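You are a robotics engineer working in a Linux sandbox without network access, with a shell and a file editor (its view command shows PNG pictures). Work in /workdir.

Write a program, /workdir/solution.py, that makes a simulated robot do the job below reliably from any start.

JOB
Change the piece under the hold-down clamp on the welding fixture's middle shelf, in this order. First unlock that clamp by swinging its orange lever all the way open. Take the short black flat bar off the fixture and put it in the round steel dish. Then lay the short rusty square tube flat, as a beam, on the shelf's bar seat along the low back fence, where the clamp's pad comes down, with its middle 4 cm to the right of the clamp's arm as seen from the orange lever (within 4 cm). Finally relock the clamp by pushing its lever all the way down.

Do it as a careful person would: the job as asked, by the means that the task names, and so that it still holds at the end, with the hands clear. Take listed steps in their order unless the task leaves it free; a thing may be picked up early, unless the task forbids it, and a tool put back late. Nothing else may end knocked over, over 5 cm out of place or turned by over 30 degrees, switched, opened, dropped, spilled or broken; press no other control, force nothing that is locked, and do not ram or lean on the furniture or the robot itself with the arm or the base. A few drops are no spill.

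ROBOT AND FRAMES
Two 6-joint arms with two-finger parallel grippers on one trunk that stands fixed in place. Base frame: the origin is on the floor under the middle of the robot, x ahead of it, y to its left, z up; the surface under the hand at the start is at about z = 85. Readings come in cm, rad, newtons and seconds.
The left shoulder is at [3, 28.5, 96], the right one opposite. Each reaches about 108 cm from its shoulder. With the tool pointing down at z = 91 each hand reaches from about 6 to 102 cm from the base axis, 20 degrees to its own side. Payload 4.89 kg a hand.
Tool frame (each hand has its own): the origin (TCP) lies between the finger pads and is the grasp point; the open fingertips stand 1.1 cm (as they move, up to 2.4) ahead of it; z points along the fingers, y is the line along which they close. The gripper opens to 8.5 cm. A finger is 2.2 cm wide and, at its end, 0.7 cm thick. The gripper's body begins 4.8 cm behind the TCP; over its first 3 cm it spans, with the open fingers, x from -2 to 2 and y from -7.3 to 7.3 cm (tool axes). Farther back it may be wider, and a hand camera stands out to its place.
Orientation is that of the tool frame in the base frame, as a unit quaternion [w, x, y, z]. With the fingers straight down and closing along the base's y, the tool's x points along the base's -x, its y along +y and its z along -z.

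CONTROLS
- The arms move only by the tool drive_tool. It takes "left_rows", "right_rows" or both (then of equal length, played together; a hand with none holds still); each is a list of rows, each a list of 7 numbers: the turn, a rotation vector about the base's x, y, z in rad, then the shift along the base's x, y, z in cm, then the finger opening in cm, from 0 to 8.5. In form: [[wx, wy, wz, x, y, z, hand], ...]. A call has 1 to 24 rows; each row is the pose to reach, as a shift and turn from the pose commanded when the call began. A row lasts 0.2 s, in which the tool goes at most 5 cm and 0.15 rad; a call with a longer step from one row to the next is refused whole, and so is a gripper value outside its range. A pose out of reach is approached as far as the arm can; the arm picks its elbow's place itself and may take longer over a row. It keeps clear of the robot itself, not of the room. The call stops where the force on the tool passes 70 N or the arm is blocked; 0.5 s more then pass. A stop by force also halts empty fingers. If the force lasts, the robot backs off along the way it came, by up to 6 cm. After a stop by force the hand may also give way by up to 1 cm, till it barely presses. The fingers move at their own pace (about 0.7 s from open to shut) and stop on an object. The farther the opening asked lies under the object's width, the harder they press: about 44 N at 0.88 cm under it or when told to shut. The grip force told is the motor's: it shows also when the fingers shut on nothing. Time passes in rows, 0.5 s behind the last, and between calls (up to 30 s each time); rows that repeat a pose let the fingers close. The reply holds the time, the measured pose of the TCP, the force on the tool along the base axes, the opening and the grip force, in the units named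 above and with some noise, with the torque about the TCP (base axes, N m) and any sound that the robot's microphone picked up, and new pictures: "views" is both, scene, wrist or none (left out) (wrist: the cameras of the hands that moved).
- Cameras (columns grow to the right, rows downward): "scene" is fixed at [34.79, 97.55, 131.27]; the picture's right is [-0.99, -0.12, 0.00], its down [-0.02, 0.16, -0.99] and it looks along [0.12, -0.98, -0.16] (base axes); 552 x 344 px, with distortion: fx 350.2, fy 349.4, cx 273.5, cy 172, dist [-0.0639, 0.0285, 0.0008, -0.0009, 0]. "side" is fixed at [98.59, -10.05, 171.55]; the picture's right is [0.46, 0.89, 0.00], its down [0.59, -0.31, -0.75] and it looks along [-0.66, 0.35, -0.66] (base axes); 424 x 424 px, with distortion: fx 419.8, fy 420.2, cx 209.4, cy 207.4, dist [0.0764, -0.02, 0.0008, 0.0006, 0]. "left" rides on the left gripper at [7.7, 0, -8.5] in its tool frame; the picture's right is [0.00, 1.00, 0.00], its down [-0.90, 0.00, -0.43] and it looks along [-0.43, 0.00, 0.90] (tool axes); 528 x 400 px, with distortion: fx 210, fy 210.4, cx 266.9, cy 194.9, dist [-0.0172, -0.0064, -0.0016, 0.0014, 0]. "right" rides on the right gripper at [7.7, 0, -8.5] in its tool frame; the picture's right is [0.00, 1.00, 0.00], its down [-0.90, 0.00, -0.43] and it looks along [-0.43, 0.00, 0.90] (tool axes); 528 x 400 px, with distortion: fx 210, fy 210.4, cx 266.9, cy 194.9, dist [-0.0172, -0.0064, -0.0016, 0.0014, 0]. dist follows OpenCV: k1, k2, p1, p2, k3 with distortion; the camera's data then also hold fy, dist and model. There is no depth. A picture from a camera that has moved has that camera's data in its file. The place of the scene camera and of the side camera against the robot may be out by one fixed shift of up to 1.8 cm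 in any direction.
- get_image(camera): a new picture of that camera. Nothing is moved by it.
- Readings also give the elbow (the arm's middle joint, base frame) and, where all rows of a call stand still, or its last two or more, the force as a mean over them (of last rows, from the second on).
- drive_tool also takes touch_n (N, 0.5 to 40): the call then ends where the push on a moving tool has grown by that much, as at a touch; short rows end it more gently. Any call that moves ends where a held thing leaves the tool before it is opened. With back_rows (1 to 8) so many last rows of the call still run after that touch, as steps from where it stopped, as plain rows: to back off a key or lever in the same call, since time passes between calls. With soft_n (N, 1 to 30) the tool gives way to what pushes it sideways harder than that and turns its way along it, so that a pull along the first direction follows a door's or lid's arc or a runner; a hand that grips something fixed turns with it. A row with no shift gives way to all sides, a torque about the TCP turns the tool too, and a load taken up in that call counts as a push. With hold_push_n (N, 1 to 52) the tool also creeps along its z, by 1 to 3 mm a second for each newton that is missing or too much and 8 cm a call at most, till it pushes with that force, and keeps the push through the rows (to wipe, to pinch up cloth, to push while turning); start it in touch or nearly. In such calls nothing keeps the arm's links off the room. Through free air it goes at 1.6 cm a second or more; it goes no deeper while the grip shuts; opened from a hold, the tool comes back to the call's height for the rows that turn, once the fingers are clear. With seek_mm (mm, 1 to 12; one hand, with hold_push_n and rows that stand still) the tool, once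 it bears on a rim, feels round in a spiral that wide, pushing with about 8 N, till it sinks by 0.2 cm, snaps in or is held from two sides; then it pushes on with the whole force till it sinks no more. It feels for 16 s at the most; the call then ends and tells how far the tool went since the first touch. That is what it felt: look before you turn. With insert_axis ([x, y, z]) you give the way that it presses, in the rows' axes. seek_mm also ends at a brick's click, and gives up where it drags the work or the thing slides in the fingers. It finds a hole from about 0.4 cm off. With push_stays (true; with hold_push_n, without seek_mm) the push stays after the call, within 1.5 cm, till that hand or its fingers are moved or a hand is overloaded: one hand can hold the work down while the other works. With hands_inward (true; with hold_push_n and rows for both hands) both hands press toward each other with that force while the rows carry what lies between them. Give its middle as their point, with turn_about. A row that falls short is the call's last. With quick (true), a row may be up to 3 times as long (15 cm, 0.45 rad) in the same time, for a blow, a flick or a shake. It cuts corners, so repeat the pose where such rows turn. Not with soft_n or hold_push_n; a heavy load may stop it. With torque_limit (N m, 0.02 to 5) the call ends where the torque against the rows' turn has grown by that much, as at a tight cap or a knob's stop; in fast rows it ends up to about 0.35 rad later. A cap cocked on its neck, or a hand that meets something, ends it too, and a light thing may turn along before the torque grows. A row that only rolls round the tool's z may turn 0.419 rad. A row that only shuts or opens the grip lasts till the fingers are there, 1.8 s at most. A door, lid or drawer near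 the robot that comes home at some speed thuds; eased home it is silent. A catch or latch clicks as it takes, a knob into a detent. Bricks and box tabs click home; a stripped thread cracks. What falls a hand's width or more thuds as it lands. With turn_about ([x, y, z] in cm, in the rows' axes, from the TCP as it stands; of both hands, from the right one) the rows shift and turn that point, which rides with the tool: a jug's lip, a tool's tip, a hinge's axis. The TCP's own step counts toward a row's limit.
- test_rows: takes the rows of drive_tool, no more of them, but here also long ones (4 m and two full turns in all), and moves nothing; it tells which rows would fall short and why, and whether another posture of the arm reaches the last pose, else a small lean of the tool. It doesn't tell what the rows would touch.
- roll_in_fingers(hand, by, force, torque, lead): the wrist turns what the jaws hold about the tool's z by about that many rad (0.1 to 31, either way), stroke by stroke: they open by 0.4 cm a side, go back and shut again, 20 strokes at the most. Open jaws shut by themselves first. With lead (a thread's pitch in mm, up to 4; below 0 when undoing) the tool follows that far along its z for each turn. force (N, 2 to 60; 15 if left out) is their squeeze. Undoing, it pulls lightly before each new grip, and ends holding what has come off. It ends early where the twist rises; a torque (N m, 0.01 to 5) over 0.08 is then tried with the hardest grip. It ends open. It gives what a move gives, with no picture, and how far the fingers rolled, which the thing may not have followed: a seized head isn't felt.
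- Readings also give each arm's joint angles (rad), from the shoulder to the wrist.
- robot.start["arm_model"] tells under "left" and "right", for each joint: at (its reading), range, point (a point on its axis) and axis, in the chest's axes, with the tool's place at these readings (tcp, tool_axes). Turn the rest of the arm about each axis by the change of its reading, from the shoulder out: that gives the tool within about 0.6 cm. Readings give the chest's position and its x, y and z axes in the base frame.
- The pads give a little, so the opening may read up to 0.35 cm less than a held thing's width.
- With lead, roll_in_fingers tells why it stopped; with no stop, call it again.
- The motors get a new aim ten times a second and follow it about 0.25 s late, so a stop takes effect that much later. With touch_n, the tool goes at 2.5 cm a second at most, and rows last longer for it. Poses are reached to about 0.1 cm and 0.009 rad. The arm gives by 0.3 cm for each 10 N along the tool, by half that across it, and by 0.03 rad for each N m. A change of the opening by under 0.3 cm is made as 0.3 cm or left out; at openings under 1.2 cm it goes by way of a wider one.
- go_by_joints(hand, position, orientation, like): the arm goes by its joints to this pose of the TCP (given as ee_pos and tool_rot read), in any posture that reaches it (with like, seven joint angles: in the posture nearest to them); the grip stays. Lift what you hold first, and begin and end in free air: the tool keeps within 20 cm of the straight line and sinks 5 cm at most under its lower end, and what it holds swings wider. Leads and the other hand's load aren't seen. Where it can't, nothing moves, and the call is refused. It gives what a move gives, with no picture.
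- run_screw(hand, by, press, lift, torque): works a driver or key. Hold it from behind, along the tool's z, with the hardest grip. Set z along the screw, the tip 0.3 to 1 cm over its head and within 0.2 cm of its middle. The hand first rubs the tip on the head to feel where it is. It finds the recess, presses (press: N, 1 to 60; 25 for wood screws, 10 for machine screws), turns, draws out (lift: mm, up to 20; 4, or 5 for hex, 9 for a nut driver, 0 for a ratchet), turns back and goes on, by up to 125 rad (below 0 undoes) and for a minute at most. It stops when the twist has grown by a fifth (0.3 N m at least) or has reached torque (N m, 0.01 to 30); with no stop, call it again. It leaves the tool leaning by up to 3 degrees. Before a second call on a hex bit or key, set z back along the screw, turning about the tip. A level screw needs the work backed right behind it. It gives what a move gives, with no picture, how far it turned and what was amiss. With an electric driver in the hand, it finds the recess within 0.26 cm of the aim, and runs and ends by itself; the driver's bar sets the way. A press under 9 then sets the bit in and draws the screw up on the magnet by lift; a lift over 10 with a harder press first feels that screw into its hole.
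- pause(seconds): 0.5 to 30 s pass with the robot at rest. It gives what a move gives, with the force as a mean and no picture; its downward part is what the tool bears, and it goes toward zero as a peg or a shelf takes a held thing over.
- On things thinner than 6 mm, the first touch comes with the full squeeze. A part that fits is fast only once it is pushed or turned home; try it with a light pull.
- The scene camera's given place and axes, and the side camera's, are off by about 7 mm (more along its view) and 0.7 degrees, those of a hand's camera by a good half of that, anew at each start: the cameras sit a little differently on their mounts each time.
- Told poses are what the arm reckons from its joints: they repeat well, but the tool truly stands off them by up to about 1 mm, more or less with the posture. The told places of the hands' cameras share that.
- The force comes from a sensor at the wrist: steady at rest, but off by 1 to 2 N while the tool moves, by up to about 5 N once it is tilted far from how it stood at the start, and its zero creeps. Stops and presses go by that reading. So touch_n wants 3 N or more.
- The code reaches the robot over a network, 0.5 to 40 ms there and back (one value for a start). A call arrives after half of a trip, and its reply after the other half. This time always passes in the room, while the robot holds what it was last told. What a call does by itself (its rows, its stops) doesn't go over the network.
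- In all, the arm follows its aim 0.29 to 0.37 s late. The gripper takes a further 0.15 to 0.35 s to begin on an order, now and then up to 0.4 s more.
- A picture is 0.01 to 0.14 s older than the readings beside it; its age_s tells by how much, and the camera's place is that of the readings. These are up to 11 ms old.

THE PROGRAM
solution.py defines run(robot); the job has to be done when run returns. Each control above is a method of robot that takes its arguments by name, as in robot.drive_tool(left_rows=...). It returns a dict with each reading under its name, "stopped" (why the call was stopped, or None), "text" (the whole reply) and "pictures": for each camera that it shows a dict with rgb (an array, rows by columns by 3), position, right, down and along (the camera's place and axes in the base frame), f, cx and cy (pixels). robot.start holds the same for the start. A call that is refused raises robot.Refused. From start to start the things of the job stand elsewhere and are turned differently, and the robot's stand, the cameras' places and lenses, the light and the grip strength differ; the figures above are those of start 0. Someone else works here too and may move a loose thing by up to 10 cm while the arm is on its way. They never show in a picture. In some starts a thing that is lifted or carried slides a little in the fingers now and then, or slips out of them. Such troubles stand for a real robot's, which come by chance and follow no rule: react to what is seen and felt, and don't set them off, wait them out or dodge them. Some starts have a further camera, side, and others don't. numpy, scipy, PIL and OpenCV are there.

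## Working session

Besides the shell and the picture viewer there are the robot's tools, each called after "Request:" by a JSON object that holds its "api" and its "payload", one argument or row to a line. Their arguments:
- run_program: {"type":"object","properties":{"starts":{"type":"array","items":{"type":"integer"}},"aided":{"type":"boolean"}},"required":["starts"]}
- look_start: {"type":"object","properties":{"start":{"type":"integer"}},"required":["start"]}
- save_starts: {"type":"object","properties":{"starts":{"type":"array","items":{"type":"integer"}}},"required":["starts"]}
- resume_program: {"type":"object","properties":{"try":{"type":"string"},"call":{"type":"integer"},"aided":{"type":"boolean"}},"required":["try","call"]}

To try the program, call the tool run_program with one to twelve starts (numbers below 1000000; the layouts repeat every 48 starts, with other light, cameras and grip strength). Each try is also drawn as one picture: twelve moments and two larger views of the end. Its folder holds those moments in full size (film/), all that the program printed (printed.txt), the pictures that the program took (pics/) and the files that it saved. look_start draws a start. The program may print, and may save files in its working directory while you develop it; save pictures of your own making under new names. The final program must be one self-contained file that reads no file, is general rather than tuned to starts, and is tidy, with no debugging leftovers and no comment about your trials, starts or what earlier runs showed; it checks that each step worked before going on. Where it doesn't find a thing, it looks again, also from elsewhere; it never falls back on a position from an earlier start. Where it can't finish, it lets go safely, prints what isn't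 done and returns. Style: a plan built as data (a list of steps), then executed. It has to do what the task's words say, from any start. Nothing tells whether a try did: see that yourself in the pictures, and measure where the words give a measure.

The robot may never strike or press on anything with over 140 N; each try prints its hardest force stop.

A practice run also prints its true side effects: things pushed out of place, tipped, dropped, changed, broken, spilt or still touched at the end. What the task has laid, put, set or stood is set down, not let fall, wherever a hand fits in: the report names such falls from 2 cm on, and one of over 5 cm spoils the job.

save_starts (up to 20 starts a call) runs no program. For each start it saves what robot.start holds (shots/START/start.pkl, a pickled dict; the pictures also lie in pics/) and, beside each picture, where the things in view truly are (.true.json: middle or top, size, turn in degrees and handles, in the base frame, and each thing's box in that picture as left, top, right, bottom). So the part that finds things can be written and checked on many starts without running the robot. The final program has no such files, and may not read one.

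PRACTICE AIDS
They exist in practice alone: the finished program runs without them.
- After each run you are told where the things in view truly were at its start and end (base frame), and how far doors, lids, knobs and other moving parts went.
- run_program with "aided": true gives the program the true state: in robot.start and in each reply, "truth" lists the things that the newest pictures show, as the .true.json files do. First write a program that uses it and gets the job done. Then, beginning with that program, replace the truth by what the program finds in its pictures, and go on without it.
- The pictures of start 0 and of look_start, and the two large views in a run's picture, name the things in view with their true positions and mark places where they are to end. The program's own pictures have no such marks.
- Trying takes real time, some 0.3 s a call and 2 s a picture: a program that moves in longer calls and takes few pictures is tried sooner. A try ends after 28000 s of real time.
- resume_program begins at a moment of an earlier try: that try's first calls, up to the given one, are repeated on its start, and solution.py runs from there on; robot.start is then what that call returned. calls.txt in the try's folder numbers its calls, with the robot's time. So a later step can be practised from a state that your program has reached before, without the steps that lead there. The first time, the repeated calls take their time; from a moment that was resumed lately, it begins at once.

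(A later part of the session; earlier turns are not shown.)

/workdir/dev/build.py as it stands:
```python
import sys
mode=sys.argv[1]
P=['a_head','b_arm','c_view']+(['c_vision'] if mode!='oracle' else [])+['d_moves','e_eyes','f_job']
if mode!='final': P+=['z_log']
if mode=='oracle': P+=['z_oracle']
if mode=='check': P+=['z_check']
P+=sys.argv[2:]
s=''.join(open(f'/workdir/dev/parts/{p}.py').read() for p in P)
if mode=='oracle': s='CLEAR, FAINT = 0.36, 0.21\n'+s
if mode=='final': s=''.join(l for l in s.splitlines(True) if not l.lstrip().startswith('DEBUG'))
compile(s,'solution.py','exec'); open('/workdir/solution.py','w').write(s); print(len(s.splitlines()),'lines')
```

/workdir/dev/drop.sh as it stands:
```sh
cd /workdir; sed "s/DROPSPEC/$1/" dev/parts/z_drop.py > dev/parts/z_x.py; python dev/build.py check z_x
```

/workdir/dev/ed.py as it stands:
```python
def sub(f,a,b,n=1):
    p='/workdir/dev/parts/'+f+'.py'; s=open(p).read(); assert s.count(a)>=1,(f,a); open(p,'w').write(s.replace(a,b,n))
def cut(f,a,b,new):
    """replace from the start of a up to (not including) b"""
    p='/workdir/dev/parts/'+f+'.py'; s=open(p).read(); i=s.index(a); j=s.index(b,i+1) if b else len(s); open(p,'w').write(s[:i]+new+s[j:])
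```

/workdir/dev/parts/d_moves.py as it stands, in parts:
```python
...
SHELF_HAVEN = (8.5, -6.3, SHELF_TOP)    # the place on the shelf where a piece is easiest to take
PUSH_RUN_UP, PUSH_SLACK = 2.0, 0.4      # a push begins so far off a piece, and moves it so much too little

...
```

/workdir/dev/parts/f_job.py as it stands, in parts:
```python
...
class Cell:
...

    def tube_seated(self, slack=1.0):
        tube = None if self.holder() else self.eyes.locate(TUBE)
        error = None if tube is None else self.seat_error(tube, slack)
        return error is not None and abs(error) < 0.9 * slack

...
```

```bash
cd /workdir && cat dev/parts/z_drop.py dev/parts/z_log.py dev/parts/z_check.py; ls runs | tail -8
```

```text
# ================= DEV DROP: lets the piece fall once at a chosen point of its carry
_DROP = dict(DROPSPEC)
_play0 = Arm.play
def _play(self, poses, **options):
    if self.load is None or self.load.name not in _DROP or _ROOM[0].clamp is None or self.width < 1: return _play0(self, poses, **options)
    if not isinstance(_DROP[self.load.name], float):
        lo, hi = _DROP[self.load.name]; g = np.random.default_rng(int(abs(self.robot.start["left_ee_pos"][0] * 1e4 + self.robot.start["right_ee_pos"][1] * 1e2)))
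        _DROP[self.load.name] = float(g.uniform(lo, hi))
    way = np.cumsum(gap(np.array([self.aim] + list(poses[:-1])), np.array(poses))[0]); left = _DROP[self.load.name]
    if way[-1] < left:
        _DROP[self.load.name] = float(left - way[-1]); return _play0(self, poses, **options)
    k = int(np.argmax(way >= left)); del _DROP[self.load.name]
    _play0(self, poses[:k + 1]); _log("    INJECT drop of", self.load.name, "at", _loc(self.pose @ self.load.pose))
    self.opening = self.width + 1.5; _play0(self, [self.aim] * 4); self.opening = 0.0; _play0(self, [self.aim] * 5); self.aim = self.pose
    return "the held thing left the tool"
Arm.play = _play


# ================= DEV LOGGING
import pickle as _pk, time as _tm
np.set_printoptions(precision=2, suppress=True, linewidth=200)
import builtins as _bi
def _log(*a):
    with open("log.txt", "a") as f: _bi.print(*a, file=f)
def print(*a):
    _log(*a)
    if not str(a[0]).startswith("Done"): _bi.print(*a)
_T = {}; _VIEWS = []; _ROOM = []; _N = [0]
_NAMES = {"flat bar": "flat bar", "square tube": "rusty tube end"}
class _Spy:
    def __init__(s, robot): s._r = robot; s.last = {}
    def __getattr__(s, k):
        v = getattr(s._r, k)
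        if k not in ("drive_tool", "get_image", "pause"): return v
        def f(**kw):
            r = v(**kw); _N[0] += 1; s.reply = r
            if k == "get_image":
                s.last = {t["name"]: t for t in r.get("truth", [])}; _T.update(s.last)
            else:
                side = "left" if "left_rows" in kw else "right"; s.clock = r["clock"]
                snd = [l for l in r["text"].splitlines() if "sound" in l.lower() or "heard" in l.lower()]
                if r["stopped"] or snd: _log(f"      [{_N[0]}] stop:", (r["stopped"] or "").split(";")[0].replace("the force on the tool changed by as much as was asked", "touch"), snd, "F", r[side + "_ft_force"], "at", _loc(shift(*r[side + "_ee_pos"])))
            return r
        return f
def _loc(p): return _ROOM[0].local(p)[:3, 3] if _ROOM[0].clamp is not None else p[:3, 3]
def _wrap(cls, name, after):
    old = getattr(cls, name)
    def new(self, *a, **k):
        r = old(self, *a, **k); after(self, r, *a, **k); return r
    setattr(cls, name, new)
_wrap(Arm, "read", lambda s, r, reply: setattr(s, "force", np.array(reply.get(s.side + "_mean force", reply[s.side + "_ft_force"]), float)))
def _st(a): return f"[{_N[0]}] {a.side} at {_loc(a.pose)} err {a.pose[:3,3]-a.aim[:3,3]} F {a.force} w {a.width}"
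_wrap(Arm, "feel_along", lambda a, r, *x, **k: _log("    feel", r, _st(a)))
_wrap(Arm, "set_fingers", lambda a, r, o: _log("    fingers", round(o, 2), _st(a), "ff", a.robot.reply[a.side + "_finger_force"]))
_wrap(Room, "travel", lambda s, r, a, t: _log("    travel", _st(a), "z", a.pose[:3, 2], "clk", a.robot.clock))
def _look(a, v):
    v.truth = dict(a.robot.last); v.call = _N[0]
    _VIEWS.append(dict(call=_N[0], side=a.side, pic={k: x for k, x in a.robot.reply["pictures"][a.side].items()}, tool=v.tool, opening=a.width,
                       load=None if a.load is None else tuple(a.load), truth=v.truth, known=dict(_T), lever=_ROOM[0].lever))
    _pk.dump(_VIEWS[-1], open(f"view_{_N[0]:03d}.pkl", "wb"))
    _log(f"    look [{_N[0]}]")
_wrap(Arm, "look", _look)
def _mv(s, r, piece, *a, **k):
    if r: _log("   PLAN", piece.name, r.arm.side, "grip", r.hold.grip[:3, 3], "z", r.hold.grip[:3, 2], "spot", _loc(r.spot))
_wrap(Planner, "best_relay", _mv)
def _pu(s, r, piece, d):
    _log("    PUSH", piece.name, _loc(piece.pose), round(d, 2), r and (r.arm.side, "z", r.way[0][:3, 2], "x", r.way[0][:3, 0]))
_wrap(Planner, "best_push", _pu)
_wrap(Planner, "best_drag", lambda s, r, piece: _log("    DRAG", piece.name, _loc(piece.pose), r and (r.arm.side, "on", _loc(r.way[1]), "by", (r.way[2] - r.way[1])[:3, 3], "z", r.way[0][:3, 2], "x", r.way[0][:3, 0])))
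def _ro(s, r, a, t):
    if r is not None and len(r) > 2: _log("    route", np.round(np.array(r)[:, :3] - (s.clamp[:3, 3] if s.clamp is not None else 0)).astype(int).tolist())
_wrap(Room, "route", _ro)
for _n in ("lift",):
    def _mk(n, old):
        def new(self, piece, move):
            _log("   ", n.upper(), piece.name, _loc(piece.pose), move.arm.side, "grip", move.hold.grip[:3, 3], "z", move.hold.grip[:3, 2], "spot", _loc(move.spot))
            return old(self, piece, move)
        return new
    setattr(Cell, _n, _mk(_n, getattr(Cell, _n)))
_wrap(Cell, "__init__", lambda s, r, robot: _ROOM.append(s.room))
_run = run
def run(robot):
    spy = _Spy(robot); t = _tm.process_time()
    _run(spy)
    print("clock", spy.clock, "calls", _N[0], "cpu", round(_tm.process_time() - t, 1))


# ================= DEV CHECK
def _tr(views, name):
    for v in views[::-1]:
        if name in getattr(v, "truth", {}): return v.truth[name]
def _chk(name, after):
    old = globals()[name]
    def new(*a, **k):
        r = old(*a, **k)
        try: after(r, *a, **k)
        except Exception as e: _log("    checkfail", name, repr(e))
        return r
    globals()[name] = new
def _piv(): return np.array(_T["middle clamp lever"]["pivot"]) if "middle clamp lever" in _T else np.full(3, np.nan)
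_chk("spot_clamp", lambda r, v: _log("  V spot", None if r is None else r[:3, 3] - _piv()))
_chk("fit_clamp", lambda r, v, c: _log("  V clamp", None if r is None else (r[:3, 3] - _piv(), round(heading(r), 2)), np.array(DEBUG["clamp"])))
_chk("fit_lever", lambda r, v, c: _log("  V lever", r, np.array(DEBUG["lever"]), "true", (_tr(v, "middle clamp lever") or {}).get("now")))
def _cd(r, v, room):
    t = _tr(v, "steel parts dish"); e = None if r is None or t is None else r[:2, 3] - t["centre"][:2]
    _log("  V dish", "BAD" if t and (e is None or np.hypot(*e) > .4) else "", None if r is None else _loc(r), "err", e, np.array([s for p, s in DEBUG["dish"]]))
_chk("find_dish", _cd)
def _cp(r, v, piece, room, reach=None):
    t = _tr(v, _NAMES[piece.name]); e = None; F = DEBUG["piece"]; r = r.piece if r.score > FAINT else None
    if r is not None and t is not None:
        d = relative(shift(*t["centre"]) @ turn("z", t["yaw"]), r.pose); e = np.array([*d[:3, 3], (heading(d) + 90) % 180 - 90])
    _log("  V piece", "BAD" if t and (e is None or np.abs(e[:3]).max() > .4 or abs(e[3]) > 4) else "", piece.name, None if r is None else (_loc(r.pose), round(heading(r.pose))), "err", e,
         np.array([F[0][0]] + [s for s, p in F if gap(p, F[0][1])[0] > 1][:1]) if F else None, "true", t and (_loc(shift(*t["centre"])), t["yaw"], t["tilt"]))
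_chk("find_piece", _cp)
def _ch(r, v, load):
    t = _tr([v], _NAMES[load.name]); e = t and r.pose[:3, 3] - relative(v.tool, shift(*t["centre"]))[:3, 3]
    _log("  V held", "BAD" if t and np.abs(e).max() > .35 else "", load.name, "moved", (r.pose - load.pose)[:3, 3], round(gap(r.pose, load.pose)[1], 1), "err", e, np.array(DEBUG["held"]))
_chk("fit_held", _ch)
026_start2009
027_start2006
028_start2006
029_start2006
030_start2006
030_start2010
030_start2011
030_start2012
```

```bash
cd /workdir && for f in runs/*/log.txt; do if grep -q "PUSH square" $f; then echo "== $f"; grep -v route $f | grep -A14 "PUSH square" | grep -E "PUSH|V piece|stop" | cut -c1-220 | head -8; fi; done 2>/dev/null | tail -120
```

```text
== runs/014_start13/log.txt
    PUSH square tube [10.5  -6.2  -5.55] 2.2 ('right', 'z', array([ 0.61,  0.75, -0.26]), 'x', array([-0.78,  0.63, -0.  ]))
== runs/014_start18/log.txt
    PUSH square tube [10.4  -6.2  -5.55] 2.2 ('left', 'z', array([ 0.73,  0.46, -0.5 ]), 'x', array([ 0.53, -0.85,  0.  ]))
      [121] stop: stopped in row 19 (left hand): touch [] F [1.8, -2.4, 2.5] at [-10.81  -0.03  -2.72]
== runs/014_start3/log.txt
    PUSH square tube [10.4  -6.2  -5.55] 2.2 ('right', 'z', array([ 0.43,  0.75, -0.5 ]), 'x', array([-0.87,  0.5 , -0.  ]))
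    PUSH square tube [10.4  -5.3  -5.55] 1.3 ('right', 'z', array([ 0.43,  0.75, -0.5 ]), 'x', array([-0.87,  0.5 , -0.  ]))
== runs/014_start5/log.txt
    PUSH square tube [10.5  -6.2  -5.55] 2.2 ('left', 'z', array([ 0.65,  0.57, -0.5 ]), 'x', array([0.38, 0.33, 0.87]))
      [114] stop: stopped in row 18 (left hand): touch [] F [1.6, -0.2, 0.3] at [-10.83  -0.05  -2.62]
== runs/018_start6/log.txt
    PUSH square tube [10.32 -6.36 -5.55] 2.76 ('left', 'z', array([ 0.66,  0.56, -0.5 ]), 'x', array([0.38, 0.33, 0.87]))
  V piece  square tube (array([10.44, -3.93, -5.55]), 89) err [ 0.05  0.06 -0.05 -0.82] [0.56 0.37] true (array([10.38, -3.88, -5.5 ]), -90.0, 90)
      [119] stop: stopped in row 18 (left hand): touch [] F [-1.5, -0.7, 0.1] at [-10.88  -0.    -2.71]
== runs/021_start40/log.txt
    PUSH square tube [10.39 -6.38 -5.55] 2.78 ('right', 'z', array([ 0.69,  0.15, -0.71]), 'x', array([ 0.21, -0.98,  0.  ]))
  V piece  square tube (array([10.31, -3.6 , -5.55]), -87) err [ 0.07 -0.01 -0.05  1.59] [0.57 0.41] true (array([10.3 , -3.67, -5.5 ]), 91.0, 90)
== runs/022_start13/log.txt
    PUSH square tube [10.31 -6.44 -5.55] 2.84 ('left', 'z', array([ 0.67,  0.54, -0.5 ]), 'x', array([ 0.63, -0.78,  0.  ]))
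  V piece  square tube (array([10.31, -4.41, -5.55]), 89) err [-0.05  0.03 -0.05 -0.1 ] [0.54 0.41] true (array([10.34, -4.35, -5.5 ]), 89.0, 90)
      [113] stop: stopped in row 19 (left hand): touch [] F [-0.3, 1.4, 2.2] at [-10.78  -0.03  -2.65]
== runs/022_start18/log.txt
    PUSH square tube [10.45 -6.41 -5.55] 2.81 ('left', 'z', array([ 0.65,  0.58, -0.5 ]), 'x', array([-0.37, -0.33, -0.87]))
  V piece  square tube (array([ 8.19, -1.25, -5.55]), 88) err [-0.1   0.06 -0.05 -0.23] [0.63 0.48] true (array([ 8.25, -1.15, -5.5 ]), 88.0, 90)
  V piece  square tube (array([ 8.24, -1.15, -5.55]), 87) err [-0.01  0.01 -0.05 -0.81] [0.62 0.51] true (array([ 8.25, -1.15, -5.5 ]), 88.0, 90)
    PUSH square tube [ 8.24 -1.15 -5.55] -5.45 ('left', 'z', array([ 0.4 , -0.77, -0.5 ]), 'x', array([-0.89, -0.46,  0.  ]))
  V piece  square tube (array([ 7.98, -6.17, -5.55]), 89) err [-0.02  0.06 -0.05  0.54] [0.61 0.36] true (array([ 8.04, -6.15, -5.5 ]), 88.0, 90)
    PUSH square tube [10.44 -6.53 -5.55] 2.93 ('left', 'z', array([ 0.65,  0.57, -0.5 ]), 'x', array([-0.38, -0.33, -0.87]))
  V piece  square tube (array([10.37, -3.91, -5.55]), 90) err [-0.16  0.07 -0.05 -1.32] [0.54 0.43] true (array([10.44, -3.75, -5.5 ]), 91.0, 90)
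      [153] stop: stopped in row 19 (left hand): touch [] F [-0.4, -3.3, 1.9] at [-10.89  -0.03  -2.57]
== runs/022_start3/log.txt
    PUSH square tube [10.3  -6.48 -5.55] 2.88 ('right', 'z', array([ 0.6 ,  0.37, -0.71]), 'x', array([-0.52,  0.85, -0.  ]))
  V piece  square tube (array([10.38, -3.79, -5.55]), -87) err [-0.16  0.08 -0.05  3.26] [0.52 0.4 ] true (array([10.3 , -3.95, -5.5 ]), -90.0, 90)
== runs/022_start40/log.txt
    PUSH square tube [10.33 -6.34 -5.55] 2.74 ('right', 'z', array([ 0.66,  0.25, -0.71]), 'x', array([ 0.36, -0.93,  0.  ]))
  V piece  square tube (array([10.28, -3.74, -5.55]), -88) err [ 0.12 -0.   -0.05  1.55] [0.51 0.39] true (array([10.28, -3.86, -5.5 ]), 90.0, 90)
== runs/026_start2008/log.txt
    PUSH square tube [10.44 -6.02 -5.55] 2.42 ('right', 'z', array([ 0.42,  0.76, -0.5 ]), 'x', array([-0.87,  0.49, -0.  ]))
  V piece  square tube (array([10.4 , -4.08, -5.55]), 91) err [-0.11  0.1  -0.05  1.17] [0.55 0.44] true (array([10.3 , -4.19, -5.5 ]), -90.0, 90)
== runs/030_start2011/log.txt
    PUSH square tube [10.31 -6.41 -5.55] 2.81 ('left', 'z', array([ 0.25,  0.05, -0.97]), 'x', array([-0.95, -0.18, -0.26]))
  V piece  square tube (array([10.3 , -3.04, -5.55]), -91) err [ 0.11  0.04 -0.05 -0.53] [0.6  0.37] true (array([10.34, -3.16, -5.5 ]), 90.0, 0)
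    PUSH square tube [10.3  -3.04 -5.55] -1.36 ('left', 'z', array([ 0.54, -0.46, -0.71]), 'x', array([ 0.65,  0.76, -0.  ]))
      [149] stop: stopped in row 15 (left hand): touch [] F [1.9, -1.9, 1.9] at [ 9.4   7.28 -3.47]
  V piece  square tube (array([10.35, -2.96, -5.55]), -90) err [ 0.2  -0.01 -0.05 -0.39] [0.64 0.41] true (array([10.34, -3.16, -5.5 ]), 90.0, 0)
    PUSH square tube [10.35 -2.96 -5.55] -1.44 ('left', 'z', array([ 0.55, -0.67, -0.5 ]), 'x', array([-0.32,  0.39, -0.87]))
  V piece  square tube (array([10.27, -4.25, -5.55]), -91) err [ 0.11 -0.03 -0.05  0.22] [0.55 0.42] true (array([10.24, -4.36, -5.5 ]), 89.0, 0)
```

```bash
cd /workdir/dev && cp -r parts parts_v5 && python - <<'E'
from ed import *
sub('d_moves',"PUSH_RUN_UP, PUSH_SLACK = 2.0, 0.4 ","PUSH_RUN_UP, PUSH_SLACK = 2.0, 0.3 ")
sub('f_job',"""    def tube_seated(self, slack=1.0):
        tube =""","""    def tube_seated(self, slack=1.0):
        \"\"\"Less error is allowed to the right, where the tube's end would leave the clamp's pad.\"\"\"
        tube =""")
sub('f_job',"abs(error) < 0.9 * slack","-0.9 < error / slack < 1.4")
E
cd /workdir && sh dev/drop.sh '{"flat bar": (5, 22), "square tube": (25, 70)}'
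```

```text
1916 lines
```

Request:
{"api": "run_program", "payload": {
  "starts": [2013,2014,2015,2016],
  "aided": true
}}

```text
start 2013: the program ran to its end; ended at 637 s after 255 calls; force stops 0; side effects: none; picture: runs/031_start2013/film.png
truly, at the start (base frame, cm): middle clamp lever middle [42.8, 18.8, 116.8], turned to -0.0 degrees (shut 0.0, open 58.0); flat bar middle [59.0, 15.0, 112.9], turned -90.0 degrees; steel parts dish middle [32.2, -14.1, 87.1], turned 65.0 degrees; rusty tube end middle [24.4, 27.2, 86.3], turned 80.0 degrees; crossbar seat top [60.4, 20.1, 112.3], turned -90.0 degrees; right clamp bar middle [56.3, -11.0, 138.7], turned to 0.0 degrees (shut -1.0, open 82.0); right push clamp lever middle [59.7, -18.6, 133.5], turned to 0.0 degrees (shut 0.0, open 98.0); left clamp bar middle [56.3, 51.2, 138.1], turned to 0.0 degrees (shut -1.0, open 82.0); left push clamp lever middle [57.1, 53.6, 133.6], turned to 98.0 degrees (shut 0.0, open 98.0); middle clamp bar middle [56.4, 18.8, 118.2], turned to -0.0 degrees (shut -1.0, open 82.0); left push clamp plunger middle [61.1, 52.0, 133.6], slid to 1.21 (shut -0.1, open 1.4); left clamp lever middle [57.9, 64.7, 138.1], turned to -0.0 degrees (shut 0.0, open 58.0); foot plate middle [60.9, -7.6, 104.8], turned -90.0 degrees; foot plate middle [60.4, 46.8, 104.8], turned -90.0 degrees
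truly, at the end (base frame, cm): middle clamp lever middle [42.8, 18.8, 116.8], turned to -0.0 degrees (shut 0.0, open 58.0); flat bar middle [32.3, -14.1, 87.4], turned -60.0 degrees; steel parts dish middle [32.2, -14.0, 87.1], turned 65.0 degrees; rusty tube end middle [60.3, 14.9, 113.6], turned 90.0 degrees; crossbar seat top [60.4, 20.1, 112.3], turned -90.0 degrees; left clamp bar middle [56.3, 51.2, 138.1], turned to -0.0 degrees (shut -1.0, open 82.0); left push clamp lever middle [57.1, 53.6, 133.6], turned to 98.0 degrees (shut 0.0, open 98.0); left clamp lever middle [57.9, 64.7, 138.1], turned to 0.0 degrees (shut 0.0, open 58.0); foot plate middle [60.4, 46.8, 104.8], turned -90.0 degrees; middle clamp bar middle [56.4, 18.8, 118.2], turned to 0.0 degrees (shut -1.0, open 82.0); foot plate middle [27.4, -45.0, 91.3], turned -90.0 degrees; foot plate middle [28.3, -45.2, 90.7], turned -90.0 degrees; right clamp bar middle [56.3, -11.0, 138.7], turned to -0.0 degrees (shut -1.0, open 82.0); foot plate middle [28.0, -45.2, 90.1], turned -90.0 degrees; foot plate middle [27.5, -45.1, 89.5], turned -88.0 degrees
truly, parts that move: middle clamp lever turns from 0 (shut) to 58 (open) degrees: -0 at the start, -0 to 57.8 on the way, -0 at the end; right clamp bar turns from -1 (shut) to 82 (open) degrees: 0 at the start, 0 to 0 on the way, -0 at the end; right push clamp lever turns from 0 (shut) to 98 (open) degrees: 0 at the start, 0 to 0 on the way, 0 at the end; left clamp bar turns from -1 (shut) to 82 (open) degrees: 0 at the start, 0 to 0 on the way, -0 at the end; left push clamp lever turns from 0 (shut) to 98 (open) degrees: 98 at the start, 98 to 98 on the way, 98 at the end; middle clamp bar turns from -1 (shut) to 82 (open) degrees: -0 at the start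, -0 to 79.2 on the way, 0 at the end; left push clamp plunger slides from -1 (shut) to 14 (open) mm: 12.1 at the start, 12.1 to 12.1 on the way, 12.1 at the end; left clamp lever turns from 0 (shut) to 58 (open) degrees: -0 at the start, -0 to -0 on the way, 0 at the end
Trying to put the flat bar in the dish: the left arm was held up: the held thing left the tool.
The flat bar slipped out of the left hand.
Trying to lay the tube on the bar seat: the left arm was held up: the held thing left the tool.
The square tube slipped out of the left hand.
The square tube slipped out of the left hand.
Trying to lay the tube on the bar seat: the square tube has to be taken again.
The square tube slipped out of the left hand.
Trying to lay the tube on the bar seat: the square tube has to be taken again.
Trying to lay the tube on the bar seat: the left arm was held up: stopped in row 5 (left hand): the held thing left the tool; the commanded pose is now the measured one.
The square tube slipped out of the left hand.
clock 637.4 calls 255 cpu 102.6

start 2014: the program ran to its end; ended at 2626 s after 894 calls; force stops 0; side effects: flat bar on the floor; flat bar was dropped, not set down; picture: runs/031_start2014/film.png
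truly, at the start (base frame, cm): middle clamp lever middle [72.8, 18.8, 116.8], turned to -0.0 degrees (shut 0.0, open 58.0); flat bar middle [89.0, 15.0, 112.9], turned -90.0 degrees; steel parts dish middle [62.4, -18.2, 87.1], turned -112.0 degrees; rusty tube end middle [59.4, 19.9, 86.3], turned -9.0 degrees; crossbar seat top [90.4, 20.1, 112.3], turned -90.0 degrees
truly, at the end (base frame, cm): middle clamp lever middle [74.1, 18.8, 123.8], turned to 57.5 degrees (shut 0.0, open 58.0); flat bar middle [-43.2, 9.3, 0.6], turned 173.0 degrees; steel parts dish middle [62.4, -18.2, 87.1], turned -112.0 degrees; rusty tube end middle [59.4, 19.9, 86.3], turned -9.0 degrees; crossbar seat top [90.4, 20.1, 112.3], turned -90.0 degrees
truly, parts that move: middle clamp lever turns from 0 (shut) to 58 (open) degrees: -0 at the start, -0 to 58 on the way, 57.5 at the end; middle clamp bar turns from -1 (shut) to 82 (open) degrees: -0 at the start, -0 to 79.8 on the way, 78.3 at the end; right clamp bar turns from -1 (shut) to 82 (open) degrees: 0 at the start, 0 to 0 on the way, -0 at the end; right push clamp plunger slides from -1 (shut) to 14 (open) mm: 0 at the start, 0 to 0 on the way, -0 at the end; right push clamp lever turns from 0 (shut) to 98 (open) degrees: 0 at the start, 0 to 0 on the way, 0 at the end; right clamp lever turns from 0 (shut) to 58 (open) degrees: -0 at the start, -0 to -0 on the way, 0 at the end; left clamp bar turns from -1 (shut) to 82 (open) degrees: 0 at the start, 0 to 0 on the way, -0 at the end; left push clamp lever turns from 0 (shut) to 98 (open) degrees: 98 at the start, 98 to 98 on the way, 98 at the end
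Trying to put the flat bar in the dish: the left arm was held up: the held thing left the tool.
The flat bar slipped out of the left hand.
Trying to put the flat bar in the dish: the flat bar is not where it was.
Trying to put the flat bar in the dish: the fingers did not come to bear on the flat bar.
Trying to put the flat bar in the dish: the fingers did not come to bear on the flat bar.
Trying to put the flat bar in the dish: the flat bar is not where it was.
Trying to put the flat bar in the dish: the flat bar is not where it was.
Trying to put the flat bar in the dish: the flat bar is not where it was.
Trying to put the flat bar in the dish: the flat bar is not where it was.
Trying to put the flat bar in the dish: the flat bar is not where it was.
Trying to put the flat bar in the dish: the fingers did not come to bear on the flat bar.
Trying to put the flat bar in the dish: the fingers did not come to bear on the flat bar.
Trying to put the flat bar in the dish: there is no free way for the left arm.
Trying to put the flat bar in the dish: the fingers did not come to bear on the flat bar.
Trying to put the flat bar in the dish: the fingers did not come to bear on the flat bar.
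Trying to put the flat bar in the dish: the fingers did not come to bear on the flat bar.
Trying to put the flat bar in the dish: the fingers did not come to bear on the flat bar.
Trying to put the flat bar in the dish: the fingers did not come to bear on the flat bar.
Trying to put the flat bar in the dish: the flat bar is not where it was.
Trying to put the flat bar in the dish: the fingers did not come to bear on the flat bar.
Not done: put the flat bar in the dish; lay the tube on the bar seat; relock the middle clamp; see that both pieces are still in place; take the hands away.
clock 2626.1 calls 894 cpu 1001.5

start 2015: the program ran to its end; ended at 617 s after 228 calls; force stops 0; side effects: none; picture: runs/031_start2015/film.png
truly, at the start (base frame, cm): middle clamp lever middle [42.8, 18.8, 116.8], turned to -0.0 degrees (shut 0.0, open 58.0); flat bar middle [59.0, 15.0, 112.9], turned -90.0 degrees; steel parts dish middle [32.3, -25.7, 87.1], turned -145.0 degrees; rusty tube end middle [39.2, 10.7, 86.3], turned 107.0 degrees; crossbar seat top [60.4, 20.1, 112.3], turned -90.0 degrees; right clamp bar middle [56.3, -11.0, 138.7], turned to 0.0 degrees (shut -1.0, open 82.0); right push clamp lever middle [59.7, -18.6, 133.5], turned to 0.0 degrees (shut 0.0, open 98.0); right clamp lever middle [57.9, -24.5, 138.7], turned to -0.0 degrees (shut 0.0, open 58.0); middle clamp bar middle [56.4, 18.8, 118.2], turned to -0.0 degrees (shut -1.0, open 82.0); left clamp bar middle [56.3, 51.2, 138.1], turned to 0.0 degrees (shut -1.0, open 82.0); left push clamp lever middle [57.1, 53.6, 133.6], turned to 98.0 degrees (shut 0.0, open 98.0); left push clamp plunger middle [61.1, 52.0, 133.6], slid to 1.21 (shut -0.1, open 1.4); foot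 plate middle [60.9, -7.6, 104.8], turned -90.0 degrees; welding fixture middle [58.7, 19.8, 115.6], turned -90.0 degrees; foot plate middle [60.4, 46.8, 104.8], turned -90.0 degrees
truly, at the end (base frame, cm): middle clamp lever middle [42.8, 18.8, 116.8], turned to -0.0 degrees (shut 0.0, open 58.0); flat bar middle [32.3, -25.7, 87.1], turned -30.0 degrees; steel parts dish middle [32.3, -25.7, 87.1], turned -146.0 degrees; rusty tube end middle [60.4, 14.7, 113.6], turned -90.0 degrees; crossbar seat top [60.4, 20.1, 112.3], turned -90.0 degrees; left clamp bar middle [56.3, 51.2, 138.1], turned to -0.0 degrees (shut -1.0, open 82.0); left push clamp lever middle [57.1, 53.6, 133.6], turned to 98.0 degrees (shut 0.0, open 98.0); right clamp lever middle [57.9, -24.5, 138.7], turned to 0.0 degrees (shut 0.0, open 58.0); right push clamp lever middle [59.7, -18.6, 133.5], turned to 0.0 degrees (shut 0.0, open 98.0); foot plate middle [60.4, 46.8, 104.8], turned -90.0 degrees; middle clamp bar middle [56.4, 18.8, 118.2], turned to 0.0 degrees (shut -1.0, open 82.0); foot plate middle [27.4, -45.0, 91.3], turned -90.0 degrees; foot plate middle [28.3, -45.2, 90.7], turned -90.0 degrees; right clamp bar middle [56.3, -11.0, 138.7], turned to -0.0 degrees (shut -1.0, open 82.0); foot plate middle [28.0, -45.2, 90.1], turned -90.0 degrees; foot plate middle [27.5, -45.1, 89.5], turned -88.0 degrees
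truly, parts that move: middle clamp lever turns from 0 (shut) to 58 (open) degrees: -0 at the start, -0 to 57.8 on the way, -0 at the end; right clamp bar turns from -1 (shut) to 82 (open) degrees: 0 at the start, 0 to 0 on the way, -0 at the end; right push clamp lever turns from 0 (shut) to 98 (open) degrees: 0 at the start, 0 to 0 on the way, 0 at the end; right clamp lever turns from 0 (shut) to 58 (open) degrees: -0 at the start, -0 to -0 on the way, 0 at the end; middle clamp bar turns from -1 (shut) to 82 (open) degrees: -0 at the start, -0 to 79.2 on the way, 0 at the end; left clamp bar turns from -1 (shut) to 82 (open) degrees: 0 at the start, 0 to 0 on the way, -0 at the end; left push clamp lever turns from 0 (shut) to 98 (open) degrees: 98 at the start, 98 to 98 on the way, 98 at the end; left push clamp plunger slides from -1 (shut) to 14 (open) mm: 12.1 at the start, 12.1 to 12.1 on the way, 12.1 at the end
Trying to put the flat bar in the dish: the left arm was held up: the held thing left the tool.
The flat bar slipped out of the left hand.
Trying to put the flat bar in the dish: the fingers did not come to bear on the flat bar.
Trying to put the flat bar in the dish: the fingers did not come to bear on the flat bar.
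Trying to put the flat bar in the dish: the fingers did not come to bear on the flat bar.
Trying to put the flat bar in the dish: the fingers did not come to bear on the flat bar.
Trying to put the flat bar in the dish: the fingers did not come to bear on the flat bar.
clock 617.0 calls 228 cpu 84.7

start 2016: the program ran to its end; ended at 801 s after 301 calls; force stops 0; side effects: flat bar was dropped, not set down; scrap end was dropped, not set down; picture: runs/031_start2016/film.png
truly, at the start (base frame, cm): middle clamp lever middle [47.8, 18.8, 116.8], turned to -0.0 degrees (shut 0.0, open 58.0); flat bar middle [64.0, 15.0, 112.9], turned -90.0 degrees; steel parts dish middle [38.0, -7.2, 87.1], turned -80.0 degrees; rusty tube end middle [36.3, 14.8, 86.3], turned -91.0 degrees; crossbar seat top [65.4, 20.1, 112.3], turned -90.0 degrees; right clamp bar middle [61.3, -11.0, 138.7], turned to 0.0 degrees (shut -1.0, open 82.0); right push clamp lever middle [64.7, -18.6, 133.5], turned to 0.0 degrees (shut 0.0, open 98.0); right clamp lever middle [62.9, -24.5, 138.7], turned to -0.0 degrees (shut 0.0, open 58.0); middle clamp bar middle [61.4, 18.8, 118.2], turned to -0.0 degrees (shut -1.0, open 82.0); left clamp bar middle [61.3, 51.2, 138.1], turned to 0.0 degrees (shut -1.0, open 82.0); foot plate middle [65.9, -7.6, 104.8], turned -90.0 degrees; left push clamp lever middle [62.1, 53.6, 133.6], turned to 98.0 degrees (shut 0.0, open 98.0)
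truly, at the end (base frame, cm): middle clamp lever middle [47.8, 18.8, 116.8], turned to -0.0 degrees (shut 0.0, open 58.0); flat bar middle [38.1, -7.2, 87.4], turned 120.0 degrees; steel parts dish middle [38.0, -7.2, 87.1], turned -80.0 degrees; rusty tube end middle [65.3, 14.9, 113.6], turned 90.0 degrees; crossbar seat top [65.4, 20.1, 112.3], turned -90.0 degrees; left clamp bar middle [61.3, 51.2, 138.1], turned to -0.0 degrees (shut -1.0, open 82.0); left push clamp lever middle [62.1, 53.6, 133.6], turned to 98.0 degrees (shut 0.0, open 98.0); left clamp lever middle [62.9, 64.7, 138.1], turned to 0.0 degrees (shut 0.0, open 58.0); right clamp lever middle [62.9, -24.5, 138.7], turned to 0.0 degrees (shut 0.0, open 58.0); foot plate middle [32.4, -45.0, 91.3], turned -90.0 degrees; right push clamp lever middle [64.7, -18.6, 133.5], turned to 0.0 degrees (shut 0.0, open 98.0); foot plate middle [33.3, -45.2, 90.7], turned -90.0 degrees; foot plate middle [65.4, 46.8, 104.8], turned -90.0 degrees; middle clamp bar middle [61.4, 18.8, 118.2], turned to 0.0 degrees (shut -1.0, open 82.0); foot plate middle [33.0, -45.2, 90.1], turned -90.0 degrees; foot plate middle [32.5, -45.1, 89.5], turned -88.0 degrees
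truly, parts that move: middle clamp lever turns from 0 (shut) to 58 (open) degrees: -0 at the start, -0 to 58 on the way, -0 at the end; right clamp bar turns from -1 (shut) to 82 (open) degrees: 0 at the start, 0 to 0 on the way, -0 at the end; right push clamp lever turns from 0 (shut) to 98 (open) degrees: 0 at the start, 0 to 0 on the way, 0 at the end; right clamp lever turns from 0 (shut) to 58 (open) degrees: -0 at the start, -0 to -0 on the way, 0 at the end; middle clamp bar turns from -1 (shut) to 82 (open) degrees: -0 at the start, -0 to 79.8 on the way, 0 at the end; left clamp bar turns from -1 (shut) to 82 (open) degrees: 0 at the start, 0 to 0 on the way, -0 at the end; left push clamp lever turns from 0 (shut) to 98 (open) degrees: 98 at the start, 98 to 98 on the way, 98 at the end; torch trigger slides from 0 (shut) to 5 (open) mm: -0 at the start, -0 to -0 on the way, -0 at the end
The flat bar slipped out of the left hand.
Trying to put the flat bar in the dish: the flat bar has to be taken again.
Trying to put the flat bar in the dish: the fingers did not come to bear on the flat bar.
Trying to put the flat bar in the dish: the fingers did not come to bear on the flat bar.
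Trying to lay the tube on the bar seat: the left arm was held up: the held thing left the tool.
The square tube slipped out of the left hand.
Trying to lay the tube on the bar seat: the square tube touched something on its way down.
Trying to lay the tube on the bar seat: the square tube touched something on its way down.
Trying to lay the tube on the bar seat: the square tube touched something on its way down.
clock 801.5 calls 301 cpu 115.0
```

```bash
cd /workdir && grep -v route runs/031_start2015/log.txt | grep -n -A75 INJECT | cut -c1-230 | head -110
```

```text
47:    INJECT drop of flat bar at [  3.62 -18.71  -4.65]
48-      [44] stop:  ['heard: thud'] F [-0.6, 0.2, -1.2] at [  0.27 -20.53  -3.42]
49-Trying to put the flat bar in the dish: the left arm was held up: the held thing left the tool.
50-The flat bar slipped out of the left hand.
51-    travel [48] left at [-27.57   4.29  -3.68] err [-0.07  0.01  0.03] F [-1.2  0.2 -0.7] w 8.53 z [ 0.25  0.   -0.97] clk 112.4
52-    look [49]
53-    travel [50] left at [-20.15 -13.99  -2.08] err [ 0.07  0.01 -0.05] F [-0.2 -0.6 -0.5] w 8.53 z [ 0. -0. -1.] clk 115.6
54-    look [51]
55-    travel [52] left at [-19.33 -34.24  -2.03] err [-0.05  0.04 -0.  ] F [-0.2  0.1 -1. ] w 8.53 z [-0.    0.01 -1.  ] clk 118.5
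56-    look [53]
57-    travel [54] left at [ -9.93 -10.04 -19.35] err [-0.02 -0.03  0.04] F [-2.  -1.3 -0.6] w 8.53 z [ 0.7  -0.   -0.71] clk 134.6
58-    look [55]
59-  V piece  flat bar (array([  2.07,  -9.93, -32.3 ]), 167) err [-0.23  0.05  0.   -0.18] [0.53 0.47] true (array([  2.29, -10.03, -32.3 ]), -13.0, 0)
60-    travel [56] left at [ -9.99  -9.46 -19.51] err [ 0.03 -0.02  0.02] F [-1.3 -0.3 -0.4] w 8.53 z [ 0.71 -0.   -0.71] clk 139.2
61-    look [57]
62-  V piece  flat bar (array([  2.09, -10.  , -32.3 ]), 166) err [-0.21 -0.02  0.   -0.96] [0.53 0.44] true (array([  2.29, -10.03, -32.3 ]), -13.0, 0)
63-    DRAG flat bar [  2.09 -10.   -32.3 ] ('left', 'on', array([ -3.53,  -8.85, -29.22]), 'by', array([-3.87, -6.96, -1.2 ]), 'z', array([ 0.71,  0.  , -0.71]), 'x', array([0.71, 0.  , 0.71]))
64-    travel [60] left at [ -5.64  -8.82 -25.67] err [ 0.01  0.03 -0.07] F [-1.4 -0.3 -0.9] w 0.0 z [ 0.71  0.   -0.71] clk 154.9
65-    feel False [61] left at [ -3.53  -8.84 -28.08] err [-0.    0.   -0.06] F [-1.66 -0.52 -0.43] w 0.0
66-    feel False [62] left at [ -3.55  -8.86 -29.94] err [-0.02 -0.02 -0.02] F [-2.23 -0.15  1.64] w 0.0
67-    feel False [63] left at [ -5.69  -8.82 -25.63] err [-0.04  0.03 -0.03] F [-1.51 -0.71 -0.38] w 0.0
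68-Trying to put the flat bar in the dish: the fingers did not come to bear on the flat bar.
69-    travel [66] left at [ -9.84 -10.02 -19.42] err [ 0.03 -0.03 -0.03] F [-1.4 -0.3 -1.2] w 8.53 z [ 0.71 -0.   -0.71] clk 175.2
70-    look [67]
71-  V piece  flat bar (array([  2.  , -10.05, -32.3 ]), 167) err [-0.28 -0.09  0.   -0.45] [0.52 0.45] true (array([  2.29, -10.03, -32.3 ]), -13.0, 0)
72-    DRAG flat bar [  2.   -10.05 -32.3 ] ('left', 'on', array([ -3.59,  -9.18, -29.22]), 'by', array([-3.86, -6.96, -1.2 ]), 'z', array([ 0.68,  0.18, -0.71]), 'x', array([0.68, 0.18, 0.71]))
73-    travel [69] left at [ -5.6   -9.74 -25.57] err [ 0.04 -0.    0.03] F [-1.  -0.1 -0.5] w 0.0 z [ 0.68  0.19 -0.71] clk 186.9
74-    feel False [70] left at [ -3.52  -9.17 -27.99] err [0.07 0.01 0.03] F [-1.15 -0.03 -0.02] w 0.0
75-    feel False [71] left at [ -3.58  -9.19 -29.84] err [ 0.01 -0.01  0.08] F [-2.84  0.09  1.34] w 0.0
76-    feel False [72] left at [ -5.67  -9.7  -25.57] err [-0.03  0.04  0.03] F [-1.54  0.2  -0.78] w 0.0
77-Trying to put the flat bar in the dish: the fingers did not come to bear on the flat bar.
78-    travel [75] left at [ -9.93 -10.08 -19.42] err [ 0.02 -0.04 -0.03] F [-1.7 -0.5 -1.1] w 8.53 z [ 0.71  0.   -0.71] clk 206.7
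79-    look [76]
80-  V piece  flat bar (array([  2.07,  -9.94, -32.3 ]), 167) err [-0.24  0.03  0.   -0.36] [0.52 0.46] true (array([  2.29, -10.03, -32.3 ]), -13.0, 0)
81-    DRAG flat bar [  2.07  -9.94 -32.3 ] ('left', 'on', array([ -3.43,  -9.32, -29.22]), 'by', array([-3.85, -6.97, -1.2 ]), 'z', array([ 0.61,  0.35, -0.71]), 'x', array([0.61, 0.35, 0.71]))
82-    travel [79] left at [ -5.26 -10.38 -25.61] err [ 0.01  0.   -0.01] F [ 0.   0.9 -0.7] w 0.0 z [ 0.61  0.36 -0.71] clk 219.7
83-    feel False [80] left at [ -3.44  -9.28 -28.01] err [-0.01  0.03  0.01] F [-0.71  0.14 -0.31] w 0.0
84-    feel False [81] left at [ -3.45  -9.29 -29.89] err [-0.02  0.02  0.03] F [-0.48  0.83  0.52] w 0.0
85-    feel False [82] left at [ -5.25 -10.38 -25.58] err [0.02 0.   0.02] F [ 0.41  1.25 -0.98] w 0.0
86-Trying to put the flat bar in the dish: the fingers did not come to bear on the flat bar.
87-    travel [85] left at [ -9.9   -9.97 -19.35] err [-0.01 -0.03  0.04] F [-1.8  0.6 -0.6] w 8.53 z [ 0.71  0.   -0.71] clk 239.6
88-    look [86]
89-  V piece  flat bar (array([  2.1 ,  -9.89, -32.3 ]), 168) err [-0.2  -0.01  0.    0.08] [0.53 0.45] true (array([  2.29,  -9.93, -32.3 ]), -12.0, 0)
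90-    DRAG flat bar [  2.1   -9.89 -32.3 ] ('left', 'on', array([ -3.55,  -8.91, -29.22]), 'by', array([-3.84, -6.97, -1.2 ]), 'z', array([ 0.71,  0.  , -0.71]), 'x', array([0.71, 0.  , 0.71]))
91-    travel [88] left at [ -5.74  -8.89 -25.68] err [-0.06  0.02 -0.08] F [-1.9  0.2 -0.6] w 0.0 z [ 0.71  0.   -0.7 ] clk 252.3
92-    feel False [89] left at [ -3.52  -8.87 -28.1 ] err [ 0.04  0.03 -0.08] F [-2.64  0.06 -0.45] w 0.0
93-    feel False [90] left at [ -3.54  -8.88 -29.92] err [0.02 0.02 0.  ] F [-2.65 -0.39  0.39] w 0.0
94-    feel False [91] left at [ -5.73  -8.84 -25.65] err [-0.05  0.07 -0.05] F [-1.64  0.45 -1.15] w 0.0
95-Trying to put the flat bar in the dish: the fingers did not come to bear on the flat bar.
96-    travel [94] left at [ -9.78  -9.96 -19.38] err [ 0.08 -0.07  0.01] F [-2.1  0.  -0.9] w 8.53 z [ 0.71  0.   -0.71] clk 272.5
97-    look [95]
98-  V piece  flat bar (array([  2.  ,  -9.99, -32.3 ]), 168) err [-0.27 -0.12  0.   -0.5 ] [0.52 0.47] true (array([  2.29,  -9.93, -32.3 ]), -12.0, 0)
99-    DRAG flat bar [  2.    -9.99 -32.3 ] ('left', 'on', array([ -3.61,  -9.21, -29.22]), 'by', array([-3.85, -6.97, -1.2 ]), 'z', array([ 0.68,  0.18, -0.71]), 'x', array([0.68, 0.18, 0.71]))
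100-    travel [97] left at [ -5.67  -9.75 -25.62] err [-0.01  0.01 -0.02] F [-0.4 -0.1 -0.2] w 0.0 z [ 0.68  0.18 -0.71] clk 284.7
101-    feel False [98] left at [ -3.6   -9.17 -28.02] err [0.01 0.03 0.  ] F [-1.15  0.43 -1.08] w 0.0
102-    feel False [99] left at [ -3.65  -9.18 -29.9 ] err [-0.04  0.02  0.02] F [-1.74  0.25  0.77] w 0.0
103-    feel False [100] left at [ -5.62  -9.71 -25.6 ] err [0.04 0.05 0.  ] F [-1.24 -0.25 -1.32] w 0.0
104-Trying to put the flat bar in the dish: the fingers did not come to bear on the flat bar.
105-    travel [102] left at [-10.02 -10.03 -19.42] err [-0.07 -0.04 -0.03] F [-2.  -1.  -1.3] w 8.53 z [ 0.71 -0.   -0.71] clk 303.6
106-    look [103]
107-  V piece  flat bar (array([  2.02, -10.02, -32.3 ]), 168) err [-0.25 -0.15  0.   -0.38] [0.52 0.46] true (array([  2.29,  -9.93, -32.3 ]), -12.0, 0)
108-    DRAG flat bar [  2.02 -10.02 -32.3 ] ('left', 'on', array([  3.51, -10.55, -29.22]), 'by', array([-6.01, -5.23, -1.2 ]), 'z', array([ 0.71,  0.  , -0.71]), 'x', array([0.71, 0.  , 0.71]))
109-    travel [106] left at [  1.4  -10.52 -25.56] err [0.02 0.04 0.04] F [-2.2 -0.2 -0.9] w 0.0 z [ 0.7  -0.   -0.71] clk 316.9
110-    feel False [107] left at [  3.51 -10.5  -28.  ] err [0.01 0.05 0.02] F [-2.01 -0.36 -0.56] w 0.0
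111-      [108] stop: stopped in row 14 (left hand): touch [] F [-1.6, -0.7, 0.5] at [  3.5  -10.49 -29.22]
112-    feel True [108] left at [  3.5  -10.49 -29.22] err [0. 0. 0.] F [-1.6 -0.7  0.5] w 0.0
113-    feel False [110] left at [ -4.58 -15.8  -26.72] err [ 0.04 -0.06 -1.12] F [-1.38  0.4  -0.93] w 0.0
114-    travel [112] left at [-12.11 -15.07 -16.69] err [-0.    0.    0.04] F [-2.   0.  -0.9] w 8.53 z [ 0.5  -0.   -0.87] clk 340.6
115-    look [113]
116-  V piece  flat bar (array([ -3.85, -15.7 , -32.82]), -158) err [-0.09  0.18 -0.02  0.74] [0.61 0.42] true (array([ -3.7 , -15.83, -32.8 ]), 21.0, 6)
117-    LIFT flat bar [ -3.85 -15.7  -32.82] right grip [ 2.5  -0.    2.09] z [-0.17  0.   -0.98] spot [-17.71 -44.5  -31.5 ]
118-    travel [115] left at [-16.9   29.15  14.83] err [-0.03  0.1  -0.07] F [-0.1 -0.2 -0.4] w 8.53 z [-0. -0. -1.] clk 349.9
119-    travel [117] right at [ -7.13 -16.85 -22.13] err [-0.01 -0.05 -0.02] F [ 0.  -0.9 -0.7] w 5.43 z [ 0.27  0.06 -0.96] clk 356.5
120-    look [118]
121-  V piece  flat bar (array([ -3.64, -15.73, -32.81]), -159) err [ 0.1   0.08 -0.01 -0.12] [0.65 0.39] true (array([ -3.7 , -15.83, -32.8 ]), 21.0, 6)
122-    feel False [120] right at [ -6.9  -16.83 -28.42] err [ 0.03 -0.05 -0.02] F [ 0.15 -0.45 -0.8 ] w 5.43
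--
165:    INJECT drop of square tube at [10.11 -4.03 -5.4 ]
166-    feel True [172] left at [10.11 -7.14 -3.96] err [0. 0. 0.] F [-1.15 -0.23 -0.6 ] w 2.51
167-    fingers 3.5 [175] left at [ 9.97 -7.11 -3.95] err [0. 0. 0.] F [-1.3  -0.58 -1.19] w 3.48 ff 0.0
168-    feel False [176] left at [10.01 -7.12 -2.72] err [-0.01  0.02 -0.16] F [-1.04  0.26 -1.95] w 3.48
169-    feel False [177] left at [ 9.52 -7.63  1.76] err [ 0.    0.02 -0.18] F [-1.58  0.2  -0.75] w 3.48
170-    travel [178] left at [ 4.75 -5.13 14.5 ] err [ 0.05 -0.01  0.01] F [-1.  -0.7 -1.1] w 8.53 z [ 0.26  0.   -0.97] clk 506.4
171-    look [179]
172-  V piece  square tube (array([ 9.77, -4.17, -5.55]), -91) err [ 0.05 -0.32 -0.05 -1.34] [0.54 0.4 ] true (array([10.08, -4.11, -5.5 ]), -90.0, 0)
173-    LIFT square tube [ 9.77 -4.17 -5.55] left grip [ 4.   -0.    1.49] z [-0.17  0.   -0.98] spot [10.48 -4.   -5.55]
174-    travel [180] left at [ 9.15 -8.66  1.97] err [-0.03  0.01  0.03] F [-0.9  0.7  0.8] w 4.72 z [ 0.12  0.17 -0.98] clk 509.4
175-    look [181]
176-  V piece  square tube (array([ 9.76, -3.92, -5.55]), -91) err [-0.19 -0.32 -0.05 -0.59] [0.64 0.48] true (array([10.08, -4.11, -5.5 ]), -90.0, 0)
177-    feel False [183] left at [ 9.71 -7.88 -2.56] err [-0.01  0.04 -0.  ] F [-0.82  0.94  0.28] w 4.72
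178-    feel False [184] left at [ 9.75 -7.87 -4.07] err [ 0.03  0.05 -0.01] F [ 0.03  0.18 -0.47] w 4.72
179-    fingers 0.0 [186] left at [ 9.76 -7.87 -4.06] err [ 0.04  0.05 -0.  ] F [ 0.32  0.46 -0.3 ] w 2.57 ff 33.6
180-    feel False [188] left at [ 8.96 -8.87 -2.04] err [-0.06  0.06  0.02] F [-0.16  0.57 -3.02] w 2.57
181-    feel False [189] left at [  6.22 -13.9   -1.83] err [-0.01  0.02  0.03] F [-0.42  0.65 -2.83] w 2.57
182-    travel [191] left at [  6.99 -14.02  -1.9 ] err [ 0.01 -0.02 -0.04] F [-0.8  0.3 -2.2] w 2.57 z [ 0.17  0.17 -0.97] clk 528.3
183-    look [192]
184-  V held  square tube moved [ 0.04  0.   -0.03] 0.5 err [-0.15  0.07  0.06] [0.68 0.38]
185-    feel False [193] left at [  7.01 -13.89  -1.87] err [ 0.03  0.05 -0.02] F [-0.95  0.52 -2.17] w 2.57
186-    feel False [194] left at [ 9.74 -8.93 -2.03] err [-0.04  0.01  0.02] F [-0.18  0.1  -2.1 ] w 2.57
187-    feel False [195] left at [ 9.89 -7.93 -3.58] err [ 0.01  0.01 -0.03] F [-0.45  0.52 -1.97] w 2.57
188-      [196] stop: stopped in row 8 (left hand): touch [] F [0.3, -0.5, -0.2] at [ 9.89 -7.99 -4.05]
189-    feel True [196] left at [ 9.89 -7.99 -4.05] err [0. 0. 0.] F [ 0.3 -0.5 -0.2] w 2.57
190-      [198] stop: stopped in row 11 (left hand): touch [] F [-1.4, 0.5, -1.6] at [10.56 -7.92 -3.94]
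191-    feel True [198] left at [10.56 -7.92 -3.94] err [0. 0. 0.] F [-1.4  0.5 -1.6] w 2.51
192-    fingers 3.5 [201] left at [10.49 -7.89 -3.96] err [0. 0. 0.] F [ 0.06  0.51 -0.83] w 3.48 ff 0.1
193-    feel False [202] left at [10.49 -7.91 -2.63] err [ 0.02  0.01 -0.09] F [-0.07  0.36  0.17] w 3.48
194-    feel False [203] left at [ 9.94 -8.43  1.9 ] err [-0.03 -0.01 -0.06] F [-0.77  0.38 -1.25] w 3.48
195-    travel [204] left at [ 5.26 -5.12 14.36] err [ 0.03 -0.04  0.04] F [-1.  -0.7 -1. ] w 8.53 z [ 0.26  0.01 -0.97] clk 554.7
196-    look [205]
197-  V piece  square tube (array([10.28, -4.23, -5.55]), -90) err [ 0.01 -0.3  -0.05 -0.4 ] [0.54 0.35] true (array([10.58, -4.21, -5.5 ]), -90.0, 0)
```

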